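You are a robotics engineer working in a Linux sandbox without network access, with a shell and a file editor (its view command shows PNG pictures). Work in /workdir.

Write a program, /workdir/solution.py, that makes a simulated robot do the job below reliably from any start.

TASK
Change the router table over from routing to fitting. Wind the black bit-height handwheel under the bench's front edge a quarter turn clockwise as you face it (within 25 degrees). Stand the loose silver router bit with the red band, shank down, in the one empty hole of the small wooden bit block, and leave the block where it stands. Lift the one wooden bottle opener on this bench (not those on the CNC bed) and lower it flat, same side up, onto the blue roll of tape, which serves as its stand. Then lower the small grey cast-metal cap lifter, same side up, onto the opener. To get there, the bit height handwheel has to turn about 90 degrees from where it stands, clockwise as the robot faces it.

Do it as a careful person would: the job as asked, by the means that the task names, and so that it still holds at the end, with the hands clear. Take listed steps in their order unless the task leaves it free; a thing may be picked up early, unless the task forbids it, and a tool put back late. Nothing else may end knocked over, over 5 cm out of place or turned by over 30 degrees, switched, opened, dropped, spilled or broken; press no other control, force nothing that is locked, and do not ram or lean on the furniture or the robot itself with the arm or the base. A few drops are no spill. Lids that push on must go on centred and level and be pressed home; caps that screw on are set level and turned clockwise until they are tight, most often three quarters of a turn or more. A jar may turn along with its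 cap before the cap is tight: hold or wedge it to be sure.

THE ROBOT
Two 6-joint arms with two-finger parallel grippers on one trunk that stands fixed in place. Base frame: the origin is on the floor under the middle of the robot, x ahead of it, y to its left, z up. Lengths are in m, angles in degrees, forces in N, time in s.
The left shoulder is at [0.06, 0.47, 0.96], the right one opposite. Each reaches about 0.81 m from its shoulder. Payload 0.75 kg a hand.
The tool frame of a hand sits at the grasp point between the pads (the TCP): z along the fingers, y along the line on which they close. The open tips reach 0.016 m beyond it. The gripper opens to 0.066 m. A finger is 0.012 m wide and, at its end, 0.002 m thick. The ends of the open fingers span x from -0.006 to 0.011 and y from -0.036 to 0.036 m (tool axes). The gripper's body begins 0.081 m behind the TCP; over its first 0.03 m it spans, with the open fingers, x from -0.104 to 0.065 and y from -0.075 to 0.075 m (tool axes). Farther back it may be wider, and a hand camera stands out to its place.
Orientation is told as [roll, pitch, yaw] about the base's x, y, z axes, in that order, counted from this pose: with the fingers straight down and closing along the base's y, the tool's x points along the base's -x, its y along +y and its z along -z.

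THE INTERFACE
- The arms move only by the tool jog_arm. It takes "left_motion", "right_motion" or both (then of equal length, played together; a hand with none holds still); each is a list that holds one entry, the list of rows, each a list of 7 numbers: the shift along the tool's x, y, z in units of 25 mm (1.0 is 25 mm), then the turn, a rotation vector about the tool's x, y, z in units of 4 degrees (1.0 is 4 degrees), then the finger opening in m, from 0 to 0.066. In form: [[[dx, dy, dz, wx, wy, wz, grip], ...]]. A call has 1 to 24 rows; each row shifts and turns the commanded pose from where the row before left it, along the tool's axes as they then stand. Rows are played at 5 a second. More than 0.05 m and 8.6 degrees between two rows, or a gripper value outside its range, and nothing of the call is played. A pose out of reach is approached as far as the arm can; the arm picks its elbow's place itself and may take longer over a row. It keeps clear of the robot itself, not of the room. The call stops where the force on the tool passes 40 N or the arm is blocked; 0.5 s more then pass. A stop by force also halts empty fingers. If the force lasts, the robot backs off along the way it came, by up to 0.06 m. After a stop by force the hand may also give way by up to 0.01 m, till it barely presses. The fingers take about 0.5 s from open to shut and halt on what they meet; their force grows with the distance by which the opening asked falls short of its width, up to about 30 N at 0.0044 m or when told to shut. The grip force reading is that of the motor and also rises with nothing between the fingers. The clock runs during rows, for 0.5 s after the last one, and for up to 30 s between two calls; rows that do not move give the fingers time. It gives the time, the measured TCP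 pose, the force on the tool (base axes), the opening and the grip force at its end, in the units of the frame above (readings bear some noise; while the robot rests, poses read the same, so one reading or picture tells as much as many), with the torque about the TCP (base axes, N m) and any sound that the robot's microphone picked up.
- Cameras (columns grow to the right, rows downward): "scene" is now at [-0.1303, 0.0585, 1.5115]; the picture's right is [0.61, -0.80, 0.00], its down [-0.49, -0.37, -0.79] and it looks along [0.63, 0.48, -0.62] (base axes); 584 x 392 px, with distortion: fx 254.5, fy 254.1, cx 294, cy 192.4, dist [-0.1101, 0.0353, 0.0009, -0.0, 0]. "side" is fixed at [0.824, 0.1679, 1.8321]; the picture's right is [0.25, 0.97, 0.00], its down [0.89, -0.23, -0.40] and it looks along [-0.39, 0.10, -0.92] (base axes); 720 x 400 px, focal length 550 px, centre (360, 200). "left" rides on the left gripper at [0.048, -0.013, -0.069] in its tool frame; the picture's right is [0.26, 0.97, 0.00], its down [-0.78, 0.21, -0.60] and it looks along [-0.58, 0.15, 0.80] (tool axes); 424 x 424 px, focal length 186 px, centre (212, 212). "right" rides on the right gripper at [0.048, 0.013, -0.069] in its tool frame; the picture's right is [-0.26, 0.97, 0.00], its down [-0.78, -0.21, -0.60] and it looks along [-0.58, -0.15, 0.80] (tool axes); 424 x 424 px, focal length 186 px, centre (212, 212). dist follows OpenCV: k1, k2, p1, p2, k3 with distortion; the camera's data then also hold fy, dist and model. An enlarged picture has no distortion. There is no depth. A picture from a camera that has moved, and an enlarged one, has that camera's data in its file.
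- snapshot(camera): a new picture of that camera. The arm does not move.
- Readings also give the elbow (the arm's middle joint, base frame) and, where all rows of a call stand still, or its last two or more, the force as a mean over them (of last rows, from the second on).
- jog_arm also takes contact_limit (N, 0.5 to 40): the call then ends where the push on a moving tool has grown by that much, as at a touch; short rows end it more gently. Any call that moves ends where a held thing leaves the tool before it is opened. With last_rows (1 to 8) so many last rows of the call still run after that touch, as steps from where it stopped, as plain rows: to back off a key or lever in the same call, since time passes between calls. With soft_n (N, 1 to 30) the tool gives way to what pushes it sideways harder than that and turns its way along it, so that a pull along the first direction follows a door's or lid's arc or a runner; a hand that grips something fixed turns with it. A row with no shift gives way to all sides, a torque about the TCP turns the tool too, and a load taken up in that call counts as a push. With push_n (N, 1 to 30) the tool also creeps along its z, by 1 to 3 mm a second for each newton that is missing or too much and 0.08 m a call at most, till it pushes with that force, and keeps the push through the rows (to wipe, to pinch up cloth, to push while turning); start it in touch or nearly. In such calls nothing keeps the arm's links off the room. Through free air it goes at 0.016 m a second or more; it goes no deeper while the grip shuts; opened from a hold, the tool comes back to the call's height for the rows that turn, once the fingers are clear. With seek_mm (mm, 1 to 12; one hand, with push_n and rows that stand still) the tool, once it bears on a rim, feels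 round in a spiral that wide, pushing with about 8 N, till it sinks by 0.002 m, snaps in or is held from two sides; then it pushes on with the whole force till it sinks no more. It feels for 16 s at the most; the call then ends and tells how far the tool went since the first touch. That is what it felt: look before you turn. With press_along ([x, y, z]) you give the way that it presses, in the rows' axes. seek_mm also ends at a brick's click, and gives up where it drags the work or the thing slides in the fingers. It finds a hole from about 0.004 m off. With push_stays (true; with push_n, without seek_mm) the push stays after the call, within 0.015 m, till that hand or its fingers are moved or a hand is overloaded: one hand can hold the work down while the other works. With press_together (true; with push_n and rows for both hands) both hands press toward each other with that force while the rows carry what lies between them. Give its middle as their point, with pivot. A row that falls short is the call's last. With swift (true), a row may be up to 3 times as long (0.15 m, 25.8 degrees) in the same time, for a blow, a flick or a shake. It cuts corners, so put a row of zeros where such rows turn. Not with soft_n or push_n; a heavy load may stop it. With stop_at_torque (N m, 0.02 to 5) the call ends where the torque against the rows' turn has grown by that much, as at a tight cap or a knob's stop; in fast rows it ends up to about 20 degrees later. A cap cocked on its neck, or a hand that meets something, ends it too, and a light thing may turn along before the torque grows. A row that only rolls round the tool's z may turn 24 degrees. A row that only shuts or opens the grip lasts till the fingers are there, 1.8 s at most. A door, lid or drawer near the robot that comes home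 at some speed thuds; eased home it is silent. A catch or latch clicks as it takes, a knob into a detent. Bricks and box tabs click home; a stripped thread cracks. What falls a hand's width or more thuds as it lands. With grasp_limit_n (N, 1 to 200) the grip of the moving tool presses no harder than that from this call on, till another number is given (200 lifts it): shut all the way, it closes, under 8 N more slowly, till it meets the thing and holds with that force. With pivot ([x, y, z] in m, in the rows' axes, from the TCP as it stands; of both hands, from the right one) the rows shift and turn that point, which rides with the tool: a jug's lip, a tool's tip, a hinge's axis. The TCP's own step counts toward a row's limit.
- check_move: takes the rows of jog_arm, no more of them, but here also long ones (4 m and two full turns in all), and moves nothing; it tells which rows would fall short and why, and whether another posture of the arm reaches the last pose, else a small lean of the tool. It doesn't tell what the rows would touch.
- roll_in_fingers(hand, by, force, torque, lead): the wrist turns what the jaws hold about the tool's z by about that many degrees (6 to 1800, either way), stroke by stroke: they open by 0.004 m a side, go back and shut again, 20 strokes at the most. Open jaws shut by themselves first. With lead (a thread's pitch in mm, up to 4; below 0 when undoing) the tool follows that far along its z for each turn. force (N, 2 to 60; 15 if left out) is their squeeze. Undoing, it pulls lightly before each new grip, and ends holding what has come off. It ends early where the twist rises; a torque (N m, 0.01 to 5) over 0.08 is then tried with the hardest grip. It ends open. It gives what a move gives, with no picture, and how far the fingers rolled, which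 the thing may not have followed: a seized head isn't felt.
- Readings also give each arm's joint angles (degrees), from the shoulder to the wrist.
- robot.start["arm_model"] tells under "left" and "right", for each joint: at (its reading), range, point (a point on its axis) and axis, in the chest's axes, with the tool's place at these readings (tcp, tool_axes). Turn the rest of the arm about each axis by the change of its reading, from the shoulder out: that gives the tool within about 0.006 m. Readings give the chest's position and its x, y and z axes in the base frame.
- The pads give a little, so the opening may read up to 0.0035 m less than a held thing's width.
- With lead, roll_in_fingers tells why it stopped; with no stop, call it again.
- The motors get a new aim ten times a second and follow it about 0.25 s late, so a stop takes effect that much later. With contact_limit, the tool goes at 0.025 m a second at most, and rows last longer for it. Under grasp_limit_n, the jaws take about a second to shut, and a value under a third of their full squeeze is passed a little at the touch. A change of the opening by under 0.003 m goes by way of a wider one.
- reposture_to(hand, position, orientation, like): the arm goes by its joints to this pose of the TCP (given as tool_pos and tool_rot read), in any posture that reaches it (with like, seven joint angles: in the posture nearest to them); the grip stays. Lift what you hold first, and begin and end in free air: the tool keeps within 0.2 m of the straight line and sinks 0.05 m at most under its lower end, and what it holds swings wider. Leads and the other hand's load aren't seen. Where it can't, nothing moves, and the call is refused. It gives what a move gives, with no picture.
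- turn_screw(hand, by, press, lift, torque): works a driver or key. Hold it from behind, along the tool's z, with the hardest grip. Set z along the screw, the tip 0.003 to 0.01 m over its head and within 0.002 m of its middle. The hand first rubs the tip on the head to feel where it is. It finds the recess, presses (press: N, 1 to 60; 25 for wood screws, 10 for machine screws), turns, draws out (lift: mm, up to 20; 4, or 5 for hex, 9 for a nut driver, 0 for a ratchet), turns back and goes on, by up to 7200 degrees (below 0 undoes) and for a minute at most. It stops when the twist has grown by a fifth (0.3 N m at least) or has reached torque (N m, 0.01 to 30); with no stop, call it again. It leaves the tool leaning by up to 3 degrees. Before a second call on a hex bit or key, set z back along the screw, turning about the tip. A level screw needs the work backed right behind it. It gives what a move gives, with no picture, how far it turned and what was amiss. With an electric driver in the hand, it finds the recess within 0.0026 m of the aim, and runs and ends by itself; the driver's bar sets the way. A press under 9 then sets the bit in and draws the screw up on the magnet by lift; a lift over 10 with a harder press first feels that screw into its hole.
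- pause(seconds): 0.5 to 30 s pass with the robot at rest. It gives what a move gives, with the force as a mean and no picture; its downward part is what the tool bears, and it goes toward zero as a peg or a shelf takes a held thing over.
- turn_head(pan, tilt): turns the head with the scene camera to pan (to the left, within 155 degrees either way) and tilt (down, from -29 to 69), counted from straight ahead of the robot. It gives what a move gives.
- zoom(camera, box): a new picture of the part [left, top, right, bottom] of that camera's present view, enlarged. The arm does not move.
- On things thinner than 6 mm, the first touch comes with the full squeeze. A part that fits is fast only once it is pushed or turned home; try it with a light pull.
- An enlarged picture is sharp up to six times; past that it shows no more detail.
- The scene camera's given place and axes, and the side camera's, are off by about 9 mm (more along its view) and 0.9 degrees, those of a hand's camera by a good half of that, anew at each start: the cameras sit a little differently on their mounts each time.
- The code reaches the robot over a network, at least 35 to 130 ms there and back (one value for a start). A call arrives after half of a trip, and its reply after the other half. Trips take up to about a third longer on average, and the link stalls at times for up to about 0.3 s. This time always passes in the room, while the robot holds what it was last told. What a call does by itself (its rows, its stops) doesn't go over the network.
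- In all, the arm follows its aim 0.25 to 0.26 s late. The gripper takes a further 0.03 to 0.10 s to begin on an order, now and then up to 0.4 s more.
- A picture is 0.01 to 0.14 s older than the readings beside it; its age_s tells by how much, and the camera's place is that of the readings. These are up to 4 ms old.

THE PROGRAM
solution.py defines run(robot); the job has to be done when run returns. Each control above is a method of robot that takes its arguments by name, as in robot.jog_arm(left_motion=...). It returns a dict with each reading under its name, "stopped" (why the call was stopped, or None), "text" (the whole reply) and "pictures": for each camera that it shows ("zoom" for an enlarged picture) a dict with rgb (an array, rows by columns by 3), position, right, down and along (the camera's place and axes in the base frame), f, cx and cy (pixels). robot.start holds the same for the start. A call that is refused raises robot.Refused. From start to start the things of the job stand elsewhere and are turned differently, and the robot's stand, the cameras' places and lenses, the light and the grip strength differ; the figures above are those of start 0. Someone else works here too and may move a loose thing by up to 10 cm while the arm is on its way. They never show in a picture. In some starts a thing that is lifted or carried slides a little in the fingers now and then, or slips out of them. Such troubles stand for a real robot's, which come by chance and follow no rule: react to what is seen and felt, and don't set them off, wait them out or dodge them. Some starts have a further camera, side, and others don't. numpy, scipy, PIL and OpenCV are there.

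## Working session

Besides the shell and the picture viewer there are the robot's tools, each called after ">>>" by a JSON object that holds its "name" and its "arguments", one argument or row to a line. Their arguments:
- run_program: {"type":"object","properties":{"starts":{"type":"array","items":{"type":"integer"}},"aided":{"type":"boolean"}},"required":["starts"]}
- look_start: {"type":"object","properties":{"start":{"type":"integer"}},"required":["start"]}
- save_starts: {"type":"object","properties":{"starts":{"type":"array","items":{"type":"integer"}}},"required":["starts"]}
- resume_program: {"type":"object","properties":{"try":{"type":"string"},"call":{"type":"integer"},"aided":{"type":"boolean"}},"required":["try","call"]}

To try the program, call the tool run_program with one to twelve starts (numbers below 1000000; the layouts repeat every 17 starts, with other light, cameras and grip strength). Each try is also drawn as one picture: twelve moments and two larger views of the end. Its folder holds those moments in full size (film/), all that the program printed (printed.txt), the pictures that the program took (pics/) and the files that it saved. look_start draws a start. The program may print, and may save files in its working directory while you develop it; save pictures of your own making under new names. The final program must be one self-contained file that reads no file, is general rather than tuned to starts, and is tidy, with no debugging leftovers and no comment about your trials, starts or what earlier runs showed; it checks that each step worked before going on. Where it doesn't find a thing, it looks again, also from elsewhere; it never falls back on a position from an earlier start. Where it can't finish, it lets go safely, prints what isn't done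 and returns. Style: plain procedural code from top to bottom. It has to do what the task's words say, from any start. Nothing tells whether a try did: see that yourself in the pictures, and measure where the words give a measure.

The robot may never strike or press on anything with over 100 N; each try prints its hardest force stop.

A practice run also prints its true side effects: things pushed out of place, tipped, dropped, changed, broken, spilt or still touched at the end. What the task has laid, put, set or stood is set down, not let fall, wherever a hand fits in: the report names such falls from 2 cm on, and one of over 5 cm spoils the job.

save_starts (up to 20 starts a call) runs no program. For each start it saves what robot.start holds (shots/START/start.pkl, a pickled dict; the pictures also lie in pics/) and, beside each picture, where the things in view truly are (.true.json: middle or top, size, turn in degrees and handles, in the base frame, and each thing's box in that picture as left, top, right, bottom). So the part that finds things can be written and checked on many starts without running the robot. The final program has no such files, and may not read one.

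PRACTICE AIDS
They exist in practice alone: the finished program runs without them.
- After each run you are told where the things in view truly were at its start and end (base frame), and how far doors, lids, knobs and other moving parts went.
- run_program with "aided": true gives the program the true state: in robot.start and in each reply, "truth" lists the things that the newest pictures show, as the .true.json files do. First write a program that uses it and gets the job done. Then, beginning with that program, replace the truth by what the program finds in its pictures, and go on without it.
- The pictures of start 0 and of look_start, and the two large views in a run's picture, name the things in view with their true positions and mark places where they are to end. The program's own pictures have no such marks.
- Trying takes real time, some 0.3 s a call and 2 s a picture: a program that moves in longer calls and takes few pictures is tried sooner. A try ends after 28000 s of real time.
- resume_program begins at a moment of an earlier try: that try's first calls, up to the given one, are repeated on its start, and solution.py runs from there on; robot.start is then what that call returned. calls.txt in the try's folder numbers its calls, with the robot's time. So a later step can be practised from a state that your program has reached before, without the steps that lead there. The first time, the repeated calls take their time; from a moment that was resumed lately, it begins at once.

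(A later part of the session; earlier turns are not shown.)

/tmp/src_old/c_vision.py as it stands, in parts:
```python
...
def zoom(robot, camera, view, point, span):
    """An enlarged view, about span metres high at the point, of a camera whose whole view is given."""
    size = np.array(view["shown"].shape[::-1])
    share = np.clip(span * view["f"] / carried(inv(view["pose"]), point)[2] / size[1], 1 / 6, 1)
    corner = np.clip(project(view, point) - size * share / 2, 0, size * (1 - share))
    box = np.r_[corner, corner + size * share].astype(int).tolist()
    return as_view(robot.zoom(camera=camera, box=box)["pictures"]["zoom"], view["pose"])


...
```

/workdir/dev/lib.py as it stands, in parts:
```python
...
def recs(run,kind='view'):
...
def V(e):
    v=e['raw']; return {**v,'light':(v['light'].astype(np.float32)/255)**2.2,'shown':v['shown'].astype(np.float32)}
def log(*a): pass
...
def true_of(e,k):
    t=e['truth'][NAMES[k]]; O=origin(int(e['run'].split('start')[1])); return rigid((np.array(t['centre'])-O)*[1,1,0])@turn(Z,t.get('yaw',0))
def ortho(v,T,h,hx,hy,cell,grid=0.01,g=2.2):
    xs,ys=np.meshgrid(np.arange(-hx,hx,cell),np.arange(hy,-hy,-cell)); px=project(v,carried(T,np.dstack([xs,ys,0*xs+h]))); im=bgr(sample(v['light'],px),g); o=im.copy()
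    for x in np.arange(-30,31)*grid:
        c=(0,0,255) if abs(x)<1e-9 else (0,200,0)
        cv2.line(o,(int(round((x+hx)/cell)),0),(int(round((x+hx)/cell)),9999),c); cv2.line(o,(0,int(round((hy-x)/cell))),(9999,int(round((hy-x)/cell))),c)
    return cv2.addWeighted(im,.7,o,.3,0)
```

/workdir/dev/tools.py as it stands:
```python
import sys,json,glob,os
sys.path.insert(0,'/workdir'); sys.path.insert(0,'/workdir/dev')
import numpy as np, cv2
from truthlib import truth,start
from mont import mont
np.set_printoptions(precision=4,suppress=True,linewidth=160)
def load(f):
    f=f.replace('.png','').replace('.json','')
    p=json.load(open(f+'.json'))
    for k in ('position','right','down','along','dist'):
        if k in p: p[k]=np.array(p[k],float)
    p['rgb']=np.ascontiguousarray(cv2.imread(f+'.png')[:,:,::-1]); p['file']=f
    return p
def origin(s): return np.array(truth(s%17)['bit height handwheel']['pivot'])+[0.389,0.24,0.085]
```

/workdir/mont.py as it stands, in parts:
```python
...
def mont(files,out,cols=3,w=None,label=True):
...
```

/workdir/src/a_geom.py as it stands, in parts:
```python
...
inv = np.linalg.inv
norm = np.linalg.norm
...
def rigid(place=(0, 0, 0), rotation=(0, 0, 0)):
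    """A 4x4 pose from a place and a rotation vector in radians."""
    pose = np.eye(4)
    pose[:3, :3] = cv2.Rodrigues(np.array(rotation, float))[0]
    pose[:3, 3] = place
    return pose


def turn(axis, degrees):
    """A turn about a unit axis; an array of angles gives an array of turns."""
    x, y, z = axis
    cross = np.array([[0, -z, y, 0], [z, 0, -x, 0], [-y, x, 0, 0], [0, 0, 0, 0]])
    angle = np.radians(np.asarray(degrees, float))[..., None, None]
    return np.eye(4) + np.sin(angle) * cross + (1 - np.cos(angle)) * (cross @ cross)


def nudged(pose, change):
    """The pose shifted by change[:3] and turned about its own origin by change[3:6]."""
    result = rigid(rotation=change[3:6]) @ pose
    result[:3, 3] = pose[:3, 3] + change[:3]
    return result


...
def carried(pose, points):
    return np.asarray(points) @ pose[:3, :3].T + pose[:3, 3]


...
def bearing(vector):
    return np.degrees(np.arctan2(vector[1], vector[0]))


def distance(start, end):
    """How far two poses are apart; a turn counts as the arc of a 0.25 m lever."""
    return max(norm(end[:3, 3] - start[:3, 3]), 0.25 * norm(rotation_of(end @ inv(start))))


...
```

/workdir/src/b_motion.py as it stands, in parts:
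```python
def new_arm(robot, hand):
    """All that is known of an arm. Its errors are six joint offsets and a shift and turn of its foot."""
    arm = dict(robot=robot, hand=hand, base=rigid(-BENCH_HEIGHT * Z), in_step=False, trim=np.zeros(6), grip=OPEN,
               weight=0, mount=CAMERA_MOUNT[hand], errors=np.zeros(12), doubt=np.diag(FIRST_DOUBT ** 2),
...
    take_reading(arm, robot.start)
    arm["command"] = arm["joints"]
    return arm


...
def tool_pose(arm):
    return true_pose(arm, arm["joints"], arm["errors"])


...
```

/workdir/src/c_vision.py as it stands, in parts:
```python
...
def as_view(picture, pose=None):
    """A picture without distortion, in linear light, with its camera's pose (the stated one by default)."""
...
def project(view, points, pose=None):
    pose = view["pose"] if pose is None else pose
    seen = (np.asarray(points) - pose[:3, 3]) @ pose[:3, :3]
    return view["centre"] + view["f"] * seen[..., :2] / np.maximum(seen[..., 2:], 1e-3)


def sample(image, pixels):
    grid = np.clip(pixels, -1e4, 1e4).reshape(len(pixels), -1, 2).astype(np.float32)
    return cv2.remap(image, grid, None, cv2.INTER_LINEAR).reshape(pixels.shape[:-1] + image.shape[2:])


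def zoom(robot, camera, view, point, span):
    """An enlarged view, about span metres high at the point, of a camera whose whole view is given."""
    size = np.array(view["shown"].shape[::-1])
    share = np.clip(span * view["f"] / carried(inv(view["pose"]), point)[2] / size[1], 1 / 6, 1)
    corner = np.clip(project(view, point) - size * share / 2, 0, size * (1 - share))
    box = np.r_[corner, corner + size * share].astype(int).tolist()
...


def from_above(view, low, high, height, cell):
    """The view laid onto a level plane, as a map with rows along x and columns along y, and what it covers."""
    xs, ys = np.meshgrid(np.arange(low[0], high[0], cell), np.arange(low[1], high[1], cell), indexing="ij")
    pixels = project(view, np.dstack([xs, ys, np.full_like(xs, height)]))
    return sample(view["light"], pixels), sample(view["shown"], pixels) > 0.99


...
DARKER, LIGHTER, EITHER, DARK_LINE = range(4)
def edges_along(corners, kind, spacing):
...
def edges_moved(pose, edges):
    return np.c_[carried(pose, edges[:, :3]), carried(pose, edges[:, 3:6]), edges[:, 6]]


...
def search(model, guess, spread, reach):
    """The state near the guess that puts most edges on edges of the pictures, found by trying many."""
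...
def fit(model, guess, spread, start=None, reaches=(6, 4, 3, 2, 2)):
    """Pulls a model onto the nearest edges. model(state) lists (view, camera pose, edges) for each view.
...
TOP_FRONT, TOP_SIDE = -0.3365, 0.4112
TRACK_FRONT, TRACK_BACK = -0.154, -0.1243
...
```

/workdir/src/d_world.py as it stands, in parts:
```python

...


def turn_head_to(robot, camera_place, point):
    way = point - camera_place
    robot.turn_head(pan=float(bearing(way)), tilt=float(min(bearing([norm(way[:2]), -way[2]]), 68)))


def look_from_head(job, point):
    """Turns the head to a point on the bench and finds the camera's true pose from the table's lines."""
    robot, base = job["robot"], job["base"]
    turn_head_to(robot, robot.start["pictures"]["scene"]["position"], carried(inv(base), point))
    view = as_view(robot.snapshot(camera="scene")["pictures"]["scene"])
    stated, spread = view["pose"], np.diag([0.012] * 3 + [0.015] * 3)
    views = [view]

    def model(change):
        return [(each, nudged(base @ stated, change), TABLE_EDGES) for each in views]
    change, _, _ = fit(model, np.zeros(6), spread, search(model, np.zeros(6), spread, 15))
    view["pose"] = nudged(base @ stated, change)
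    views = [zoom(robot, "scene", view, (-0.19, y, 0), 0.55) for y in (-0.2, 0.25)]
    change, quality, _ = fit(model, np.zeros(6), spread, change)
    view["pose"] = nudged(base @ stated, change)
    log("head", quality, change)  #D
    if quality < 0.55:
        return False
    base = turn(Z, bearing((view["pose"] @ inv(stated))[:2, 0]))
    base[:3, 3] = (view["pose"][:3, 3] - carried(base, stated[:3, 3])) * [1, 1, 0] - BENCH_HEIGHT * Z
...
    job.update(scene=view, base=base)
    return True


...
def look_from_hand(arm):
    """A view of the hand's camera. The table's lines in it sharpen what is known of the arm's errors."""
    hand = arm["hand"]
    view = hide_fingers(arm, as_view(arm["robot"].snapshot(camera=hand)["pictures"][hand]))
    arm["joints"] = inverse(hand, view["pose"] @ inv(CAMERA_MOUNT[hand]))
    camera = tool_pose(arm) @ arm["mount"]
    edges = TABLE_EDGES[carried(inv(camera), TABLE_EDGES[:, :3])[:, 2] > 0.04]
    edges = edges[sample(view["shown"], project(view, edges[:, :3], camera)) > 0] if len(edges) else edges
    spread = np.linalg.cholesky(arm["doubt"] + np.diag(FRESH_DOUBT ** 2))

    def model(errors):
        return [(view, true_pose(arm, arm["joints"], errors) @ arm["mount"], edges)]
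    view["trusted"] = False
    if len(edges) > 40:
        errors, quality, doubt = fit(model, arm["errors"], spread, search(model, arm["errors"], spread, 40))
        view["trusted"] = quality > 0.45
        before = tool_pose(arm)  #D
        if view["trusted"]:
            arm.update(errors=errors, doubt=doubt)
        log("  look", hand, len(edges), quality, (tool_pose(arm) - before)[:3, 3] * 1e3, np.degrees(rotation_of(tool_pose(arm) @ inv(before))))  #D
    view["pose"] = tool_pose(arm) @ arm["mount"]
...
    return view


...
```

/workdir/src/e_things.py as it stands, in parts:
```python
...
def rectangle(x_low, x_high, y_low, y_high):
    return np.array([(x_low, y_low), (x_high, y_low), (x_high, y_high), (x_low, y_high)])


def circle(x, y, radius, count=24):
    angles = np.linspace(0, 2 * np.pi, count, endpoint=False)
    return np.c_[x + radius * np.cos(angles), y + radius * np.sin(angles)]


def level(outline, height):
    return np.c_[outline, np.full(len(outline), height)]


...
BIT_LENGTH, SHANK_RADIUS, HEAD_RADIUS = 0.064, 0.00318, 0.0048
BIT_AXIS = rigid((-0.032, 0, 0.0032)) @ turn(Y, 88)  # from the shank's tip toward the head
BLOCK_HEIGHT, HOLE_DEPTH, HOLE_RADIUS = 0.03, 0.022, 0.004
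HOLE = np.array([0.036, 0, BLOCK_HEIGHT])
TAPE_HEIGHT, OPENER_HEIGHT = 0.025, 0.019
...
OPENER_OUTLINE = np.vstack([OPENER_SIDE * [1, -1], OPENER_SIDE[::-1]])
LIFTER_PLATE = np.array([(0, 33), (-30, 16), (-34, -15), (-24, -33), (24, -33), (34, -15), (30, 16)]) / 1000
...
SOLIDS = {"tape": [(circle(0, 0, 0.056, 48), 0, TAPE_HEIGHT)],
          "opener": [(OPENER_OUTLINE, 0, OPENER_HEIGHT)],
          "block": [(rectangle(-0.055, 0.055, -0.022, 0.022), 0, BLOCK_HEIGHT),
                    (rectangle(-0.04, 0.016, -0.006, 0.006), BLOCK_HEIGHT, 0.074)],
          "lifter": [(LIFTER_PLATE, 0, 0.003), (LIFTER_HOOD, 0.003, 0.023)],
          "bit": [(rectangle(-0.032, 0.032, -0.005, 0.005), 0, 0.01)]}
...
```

```bash
cd /workdir; python3 - <<'E'
s=open('src/c_vision.py').read()
s=s.replace('''    return as_view(robot.zoom(camera=camera, box=box)["pictures"]["zoom"], view["pose"])''','''    return {**view, **as_view(robot.zoom(camera=camera, box=box)["pictures"]["zoom"], view["pose"])}''')
open('src/c_vision.py','w').write(s)
s=open('src/d_world.py').read()
s=s.replace('''def turn_head_to(''','''def white_in(view, otherwise):
    """The colour of the table's white top in this view."""
    top = np.mgrid[TOP_FRONT + 0.01:TRACK_FRONT - 0.01:0.01, 0.01 - TOP_SIDE:TOP_SIDE:0.01, 0:1][..., 0]
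    pixels = project(view, np.moveaxis(top, 0, 2))
    colours = sample(view["light"], pixels)[sample(view["shown"], pixels) > 0.99]
    if len(colours) < 300:
        return otherwise
    return np.median(colours[colours[:, 2] >= np.percentile(colours[:, 2], 30)], axis=0) + 0.001


def turn_head_to(''')
s=s.replace('''    job.update(scene=view, base=base)
''','''    view["white"] = white_in(view, np.full(3, 0.6))
    job.update(scene=view, base=base)
''')
s=s.replace('''    view["pose"] = tool_pose(arm) @ arm["mount"]
    return view''','''    view["pose"] = tool_pose(arm) @ arm["mount"]
    view["white"] = arm["white"] = arm["white"] if arm["calibrated"] else white_in(view, arm["white"])
    return view''')
open('src/d_world.py','w').write(s)
s=open('src/b_motion.py').read()
s=s.replace("               calibrated=False)","               white=np.full(3, 0.6), calibrated=False)")
open('src/b_motion.py','w').write(s)
E
cat > src/f_find.py <<'E'


# ---------------------------------------------------------------- finding the things

BAND_LOW, BAND_HIGH, BAND_RADIUS = 0.033, 0.038, 0.0033
# Lightness, red over green and green over blue, as logarithms against the white top: mean and scatter.
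COLOURS = {"tape": ((-1.4, -0.6, -1.05), (1.2, 0.35, 0.4)), "opener": ((-0.1, 0.2, 0.25), (0.55, 0.12, 0.13)),
           "block": ((-0.25, 0.24, 0.32), (0.6, 0.12, 0.13)), "lifter": ((-2.3, 0.09, 0.08), (1.1, 0.2, 0.2)),
           "bit": ((-1.3, 1.3, 0.1), (1.2, 0.5, 0.25))}
# Where that colour shows, and the outline by which the thing is first picked out, both at the given height.
LOOKS = {"tape": (np.vstack([circle(0, 0, 0.054), circle(0, 0, 0.044)[::-1]]), SOLIDS["tape"][0][0], TAPE_HEIGHT),
         "opener": (OPENER_OUTLINE * [0.93, 0.8], OPENER_OUTLINE, 0.01),
         "block": (rectangle(-0.05, 0.05, -0.018, 0.018), SOLIDS["block"][0][0], BLOCK_HEIGHT),
         "lifter": (LIFTER_PLATE * 0.85, LIFTER_PLATE, 0.002),
         "bit": (rectangle(0.002, 0.005, -0.0018, 0.0018), rectangle(-0.032, 0.032, -0.0035, 0.0035), 0.005)}
FREE = np.diag([1, 1, 1, 0, 0, 0]), np.diag([0, 0, 0, 1, 1, 1])
FLAT = FREE[0][:, [0, 1, 5]], FREE[1][:, [0, 1, 5]]


def likeness(name, light, white):
    logs = np.log(light / white + 0.01)
    features = np.stack([logs.mean(-1), logs[..., 0] - logs[..., 1], logs[..., 1] - logs[..., 2]], -1)
    mean, scatter = COLOURS[name]
    return np.exp(-0.5 * (((features - mean) / scatter) ** 2).sum(-1)).astype(np.float32)


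def ring_edges(outline, height, kind, spacing):
    return edges_along(level([*outline, outline[0]], height), kind, spacing)


def prism_edges(outline, foot, top, eye, spacing, rounding=0):
    """The edges of an upright prism as they show from the eye."""
    ring = ring_edges(outline, top, EITHER, spacing)
    outward, sight = np.cross(ring[:, 3:6] - ring[:, :3], Z) / 1e-4, eye - ring[:, :3]
    slant = np.arctan2((sight * outward).sum(1), sight[:, 2])
    drop = rounding * (1 - abs(np.sin(slant)))
    shift = np.outer(np.where(slant > 0, foot - top + drop, -drop), Z) - rounding * (1 - np.cos(slant))[:, None] * outward
    outer = ring + np.c_[shift, shift, np.zeros(len(ring))]
    return outer if rounding else np.vstack([outer, ring[slant > 0]])


def rod_edges(radius, low, high, eye, spacing):
    """The two sides of a rod along z as they show from the eye."""
    side = radius * np.cross(Z, eye) / norm(eye[:2])
    return np.vstack([edges_along([way * side + low * Z, way * side + high * Z], EITHER, spacing) for way in (1, -1)])


def rim_edges(radius, height, toward, spacing):
    """The third of a circle about z that faces a given way."""
    return edges_along((turn(Z, bearing(toward) + np.linspace(-60, 60, 7)) @ (radius, 0, height, 1))[:, :3], EITHER, spacing)


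def edges_of(name, eye, spacing):
    """The edges of a thing, in its own frame, as they show from the eye."""
    if name == "bit":
        eye = carried(inv(BIT_AXIS), eye)
        return edges_moved(BIT_AXIS, np.vstack([
            rod_edges(SHANK_RADIUS, 0.001, BAND_LOW, eye, spacing), rod_edges(BAND_RADIUS, BAND_LOW, BAND_HIGH, eye, spacing / 2),
            rim_edges(BAND_RADIUS, BAND_LOW, eye, spacing / 2), rim_edges(BAND_RADIUS, BAND_HIGH, eye, spacing / 2),
            rim_edges(SHANK_RADIUS - 0.0005, 0, eye * np.sign(eye[2]), spacing / 2)]))
    parts = [prism_edges(*SOLIDS[name][0], eye, spacing, {"opener": 0.005, "lifter": 0.0005}.get(name, 0))]
    if name == "tape":
        parts.append(ring_edges(circle(0, 0, 0.041, 48), TAPE_HEIGHT, EITHER, spacing))
    if name == "opener":
        parts.append(ring_edges(circle(-0.118, 0, 0.007), OPENER_HEIGHT, EITHER, spacing))
    if name == "block":
        parts.append(ring_edges(circle(*HOLE[:2], HOLE_RADIUS), BLOCK_HEIGHT, DARKER, spacing))
    if name == "lifter":
        parts.append(prism_edges(*SOLIDS[name][1], eye, spacing))
        parts += [ring_edges(circle(x, -0.021, 0.0025, 8), 0.003, EITHER, spacing) for x in (-0.02, 0.02)]
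    return np.vstack(parts)


def refine(view, name, guess, shift, degrees, freedom=FLAT):
    """The thing's pose near the guess, and a score up to 1 for how well its edges and colour are seen there."""
    eye = carried(inv(guess), view["pose"][:3, 3])
    pixel = norm(eye) / view["f"]
    edges = edges_of(name, eye, 5 * pixel)
    spread = freedom[0] * shift + freedom[1] * np.radians(degrees)

    def model(change):
        return [(view, view["pose"], edges_moved(nudged(guess, change), edges))]
    start = search(model, np.zeros(6), spread, int(np.clip(3 * shift / pixel, 8, 80)))
    change, quality, _ = fit(model, np.zeros(6), spread, start, (4, 3, 2, 2))
    pose = nudged(guess, change)
    pixels = project(view, carried(pose, ring_edges(LOOKS[name][0], LOOKS[name][2], EITHER, 2 * pixel)[:, None, :3]))
    shown = sample(view["shown"], pixels)
    colour = (likeness(name, sample(view["light"], pixels), view["white"]) * shown).sum() / (shown.sum() + 0.1)
    log("  refine", name, round(quality, 2), round(float(colour), 2), change[:3] * 1e3, np.degrees(change[3:]))  #D
    return quality * min(1, colour / 0.4), pose


def candidates(views, name, low, high, ground=0):
    """Poses at which outline and colour of the thing are most alike to the views, best first."""
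    patch, outline, height = LOOKS[name]
    cell = 0.0012 if name == "bit" else 0.002
    light, covered = from_above(views[0], low, high, ground + height, cell)
    for view in views[1:]:
        more, also = from_above(view, low, high, ground + height, cell)
        light[also], covered = more[also], covered | also
    logs = cv2.GaussianBlur(np.log(light / views[0]["white"] + 0.05).astype(np.float32), (0, 0), 0.7)
    slopes = cv2.Sobel(logs, -1, 0, 1) + 1j * cv2.Sobel(logs, -1, 1, 0)
    ridges = (slopes ** 2).mean(2) / ((abs(slopes) ** 2).mean(2) + 0.3) * cv2.erode(np.float32(covered), np.ones((7, 7)))
    ridges = cv2.GaussianBlur(np.dstack([ridges.real, ridges.imag]).astype(np.float32), (0, 0), 0.8)
    alike = likeness(name, cv2.GaussianBlur(light, (0, 0), 0.6), views[0]["white"]) * covered
    radius = int(norm(outline, axis=1).max() / cell) + 2
    ridges, alike = (cv2.copyMakeBorder(image, *[radius] * 4, cv2.BORDER_CONSTANT) for image in (ridges, alike))
    found = []
    for yaw in np.linspace(0, 360, 1 if name == "tape" else 4 * int(radius / 2.5 + 1), endpoint=False):
        edges = edges_moved(turn(Z, yaw), ring_edges(outline, 0, EITHER, cell))
        normals = -((edges[:, 3:5] - edges[:, :2]) @ [1e4, 1e4j]) ** 2 / len(edges)
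        pattern = np.zeros((2 * radius + 1, 2 * radius + 1, 2), np.float32)
        np.add.at(pattern, tuple(np.rint(edges[:, :2] / cell + radius).astype(int).T), np.c_[normals.real, normals.imag])
        corners = np.rint(carried(turn(Z, yaw), level(patch, 0))[:, 1::-1] / cell + radius).astype(np.int32)
        area = cv2.fillPoly(np.zeros(pattern.shape[:2], np.float32), [corners], 1)
        scores = cv2.matchTemplate(ridges, pattern, cv2.TM_CCORR) * cv2.matchTemplate(alike, area / area.sum(), cv2.TM_CCORR)
        place = low + cell * np.array(np.unravel_index(scores.argmax(), scores.shape))
        found.append((scores.max(), rigid((*place, ground)) @ turn(Z, yaw)))
    found.sort(key=lambda each: -each[0])
    poses = []
    for score, pose in found:
        if score > max(0.03, 0.55 * found[0][0]) and all(distance(pose, other) > 0.1 for other in poses):
            poses.append(pose)
            log("  candidate", name, round(float(score), 3), pose[:2, 3], round(bearing(pose[:2, 0])))  #D
    return poses[:7]
E
cat > dev/td.py <<'E'
from lib import *
import lib
if len(sys.argv)>3: lib.log=print
R=recs(sys.argv[1])
for run in sorted({e['run'] for e in R}):
    E=[e for e in R if e['run']==run]; w=white_in(V([e for e in E if e['tag']=='scene'][0]),0)
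    wide=[{**V(e),'white':w} for e in E if e['tag']=='wide'][:2]
    for k in sys.argv[2].split(','):
        t=time.time(); C=candidates(wide,k,np.array([-0.44,-0.3]),(-0.02,0.7)); t1=time.time()-t
        z=[{**V(e),'white':w} for e in E if e['tag']=='s_'+k]
        if not z: continue
        T=true_of(E[0],k)@turn(Z,-90 if k=='bit' else 0)
        res=[refine(z[0],k,c,0.003,5) for c in C]
        print(run,k,f'{t1:.1f}s {time.time()-t:.1f}s',' | '.join(f'{q:.2f} {((inv(T)@p)[:2,3]*1e3).round(1)} {bearing((inv(T)@p)[:2,0]):.0f}' for q,p in res))
E
python3 dev/td.py '01[45]*' bit,block,lifter,opener,tape | sort -k2,2 -s
```

```text
014_start13 bit 3.4s 3.4s 0.72 [ 0.2 -0.4] 5 | 0.78 [ 7.  -0.2] -179
014_start6 bit 3.6s 3.7s 0.46 [-0.4 -2.4] 5 | 0.58 [7.  0.4] -173
015_start0 bit 4.7s 4.8s 0.45 [ 2.2 -3.1] 4 | 0.65 [6.7 1.2] -169
015_start1 bit 3.4s 3.5s 0.76 [ 0.3 -0.4] 12 | 0.71 [7.  0.4] -175
015_start10 bit 3.6s 3.8s 0.48 [-0.  -2.3] 5 | 0.64 [7.1 0. ] -177
015_start11 bit 3.7s 3.8s 0.55 [ 1. -2.] 4 | 0.33 [ 8.  -1.1] -168
015_start16 bit 3.4s 3.5s 0.08 [-3.9 -2.8] 5 | 0.56 [ 8.1 -1.8] -174
015_start5 bit 2.5s 2.6s 0.66 [0.3 0.1] -4 | 0.64 [6.9 0. ] -178
015_start8 bit 2.4s 2.4s 0.67 [0.5 0.3] 8 | 0.61 [ 7.4 -0.1] -176
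015_start9 bit 2.9s 2.9s 0.64 [-0.8  3.2] 5 | 0.70 [7.  0.9] 178
014_start13 block 1.4s 1.6s 0.00 [-470.   23.] -97 | 0.00 [-470.   23.] 83 | 0.00 [-480.  121.] -0 | 0.00 [-480.  121.] 180 | 0.00 [-456.  -29.] 111 | 0.00 [-456.  -29.] -69
014_start6 block 1.4s 1.6s 0.00 [-468.  119.] -0 | 0.00 [-468.  119.] 180 | 0.00 [-436.   15.] -90 | 0.00 [-436.   15.] 90 | 0.00 [-398.  -91.] 166 | 0.00 [-398.  -91.] -14
015_start0 block 1.3s 1.6s 0.91 [ 0.3 -0.3] -180 | 0.92 [ 0.3 -0.3] -0 | 0.00 [-266. -137.] 173 | 0.00 [-266. -137.] -7 | 0.00 [-418.  -87.] -173 | 0.00 [-418.  -87.] 7 | 0.00 [-366. -105.] 159
015_start1 block 1.5s 1.6s 0.00 [-466.  113.] 180 | 0.00 [-466.  113.] -0 | 0.00 [-434.    9.] -90 | 0.00 [-434.    9.] 90
015_start10 block 1.4s 1.8s 0.95 [-0.2 -0.5] 0 | 0.93 [-0.1 -0.5] -180 | 0.00 [-442.    9.] 97 | 0.00 [-442.    9.] -83 | 0.00 [-274. -113.] -173 | 0.00 [-274. -113.] 7 | 0.00 [-440.  149.] -97
015_start16 block 1.3s 1.5s 0.00 [-470.  121.] -0 | 0.00 [-470.  121.] 180 | 0.00 [-434.   17.] -90 | 0.00 [-434.   17.] 90 | 0.00 [-424.  -81.] 166 | 0.00 [-424.  -81.] -14 | 0.00 [-424.  -83.] -166
015_start5 block 1.0s 1.2s 0.00 [-472.  119.] -0 | 0.00 [-472.  119.] 180 | 0.00 [-470. -101.] -166 | 0.00 [-470. -101.] 14 | 0.00 [-440.   17.] -90 | 0.00 [-440.   15.] 90 | 0.00 [-470. -101.] 166
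015_start8 block 0.9s 1.0s 0.00 [-468.  117.] -0 | 0.00 [-468.  117.] 180 | 0.00 [-432.  149.] 90 | 0.00 [-432.  149.] -90
014_start13 lifter 1.5s 2.1s 0.59 [ 0.2 -0.4] -1 | 0.24 [ 2.5 -4.4] -110 | 0.30 [ 4.7 -6.5] -136 | 0.32 [ 1.  -7.3] 148 | 0.33 [-4.7 -0.9] 52 | 0.32 [ 4.7 -1.6] -70 | 0.34 [-0.8 -1.2] 98
014_start6 lifter 1.1s 1.5s 0.64 [-0.4 -0.6] 1 | 0.32 [-3.7 -7.9] 138 | 0.32 [-6.3 -6.2] -156 | 0.30 [-6.  -2.9] 59 | 0.39 [-6.8 -6.7] 113 | 0.38 [-1.8 -1.5] -96 | 0.35 [-0.2 -3. ] -85
015_start0 lifter 1.0s 1.4s 0.75 [ 0.2 -1. ] -0 | 0.31 [-0.9 -2.1] 99 | 0.32 [ 1.4 -9.6] -166 | 0.31 [ 3.8 -5.5] -112 | 0.37 [-3.2 -1.8] 55 | 0.25 [-1.  -9.9] 169 | 0.46 [ 1.1 -2.1] -91
015_start1 lifter 1.0s 1.3s 0.60 [-0.5 -1.2] 0 | 0.38 [ -2.3 -13.2] 162 | 0.36 [-3.5 -6.2] 115 | 0.37 [  2.2 -14.8] -162 | 0.31 [-7. -4.] 81 | 0.32 [ 4.5 -8. ] -117 | 0.28 [ 4.  -5.9] -78
015_start10 lifter 0.8s 1.3s 0.58 [-0.5 -0.1] -0 | 0.27 [ 5.2 -6.8] -115 | 0.29 [ 3.2 -4.3] -151 | 0.30 [-0.2 -0.8] 95 | 0.30 [ 5.3 -1.3] -96 | 0.30 [-2.  -2.9] 83 | 0.26 [ 4.4 -1.7] -58
015_start16 lifter 0.8s 1.2s 0.66 [-0.2 -0.2] 0 | 0.29 [ 0.8 -4.5] -149 | 0.32 [ 0.8 -4.4] 95 | 0.26 [ 3.9 -5.6] -112 | 0.27 [2.1 3.9] -60 | 0.28 [ 3.3 -6. ] 165 | 0.22 [ 0.3 -3.4] 114
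015_start5 lifter 0.6s 1.0s 0.63 [-0.1  0. ] 0 | 0.36 [ 1.2 -4.3] -150 | 0.25 [ 0.8 -4.4] 151 | 0.24 [-3.8 -6.1] 116 | 0.38 [ 4.1 -1.1] -52 | 0.32 [ 4.7 -5.9] -113 | 0.25 [-3.9  3.3] 23
015_start8 lifter 0.6s 0.9s 0.55 [-0.3 -0.3] 0 | 0.32 [  0.2 -14.8] -172 | 0.36 [-2.  -8.1] 163 | 0.28 [-1.3 -1.7] 97 | 0.27 [-1.7 -8.9] 34 | 0.25 [ 11.7 -16.4] -99 | 0.28 [ 7.4 -3.6] -71
014_start13 opener 3.7s 3.8s 0.79 [-0.1  0.5] -0
014_start6 opener 3.9s 4.0s 0.81 [ 0.2 -0.3] -0
015_start0 opener 3.6s 3.7s 0.80 [ 0.4 -0.2] -0
015_start1 opener 3.7s 4.1s 0.14 [-216.5  116.9] -6 | 0.79 [ 0.1 -0.2] -0 | 0.12 [-215.7  119.3] -171 | 0.20 [-217.   242.3] 18 | 0.11 [-126.2  244.9] 158 | 0.06 [-214.5  135.7] -30
015_start10 opener 3.5s 3.6s 0.83 [-0.5  0.1] -0
015_start16 opener 4.2s 4.3s 0.77 [ 0.5 -0.2] -0
015_start5 opener 2.6s 2.6s 0.79 [ 0.3 -0.3] -0
015_start8 opener 3.0s 3.1s 0.81 [0.  0.3] 0
014_start13 tape 0.1s 0.2s 0.99 [ 0.3 -0.1] 91
014_start6 tape 0.1s 0.2s 0.96 [ 0.3 -0. ] 90
015_start0 tape 0.1s 0.2s 0.94 [ 0.9 -0.2] 91
015_start1 tape 0.1s 0.2s 0.95 [0.2 0. ] 91
015_start10 tape 0.1s 0.2s 0.99 [-0.7  0.2] -53
015_start16 tape 0.1s 0.1s 0.96 [ 0.5 -0.2] 90
015_start5 tape 0.1s 0.2s 1.00 [ 0.4 -0. ] -172
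015_start8 tape 0.1s 0.2s 0.99 [ 0.3 -0.1] 91
```

```bash
cd /workdir; cat > dev/t.py <<'E'
from lib import *
R=recs('01[45]*')
ims=[]
for e in R:
    if e['tag'] in('s_bit','h_bit'):
        v=V(e); T=rigid((-0.303,0.0625,0))
        ims.append(ortho(v,T,0.004,0.048,0.016,0.00015,grid=0.032))
mont(ims,'v/a.png',3)
E
python3 dev/t.py
```

```text
(no output)
```

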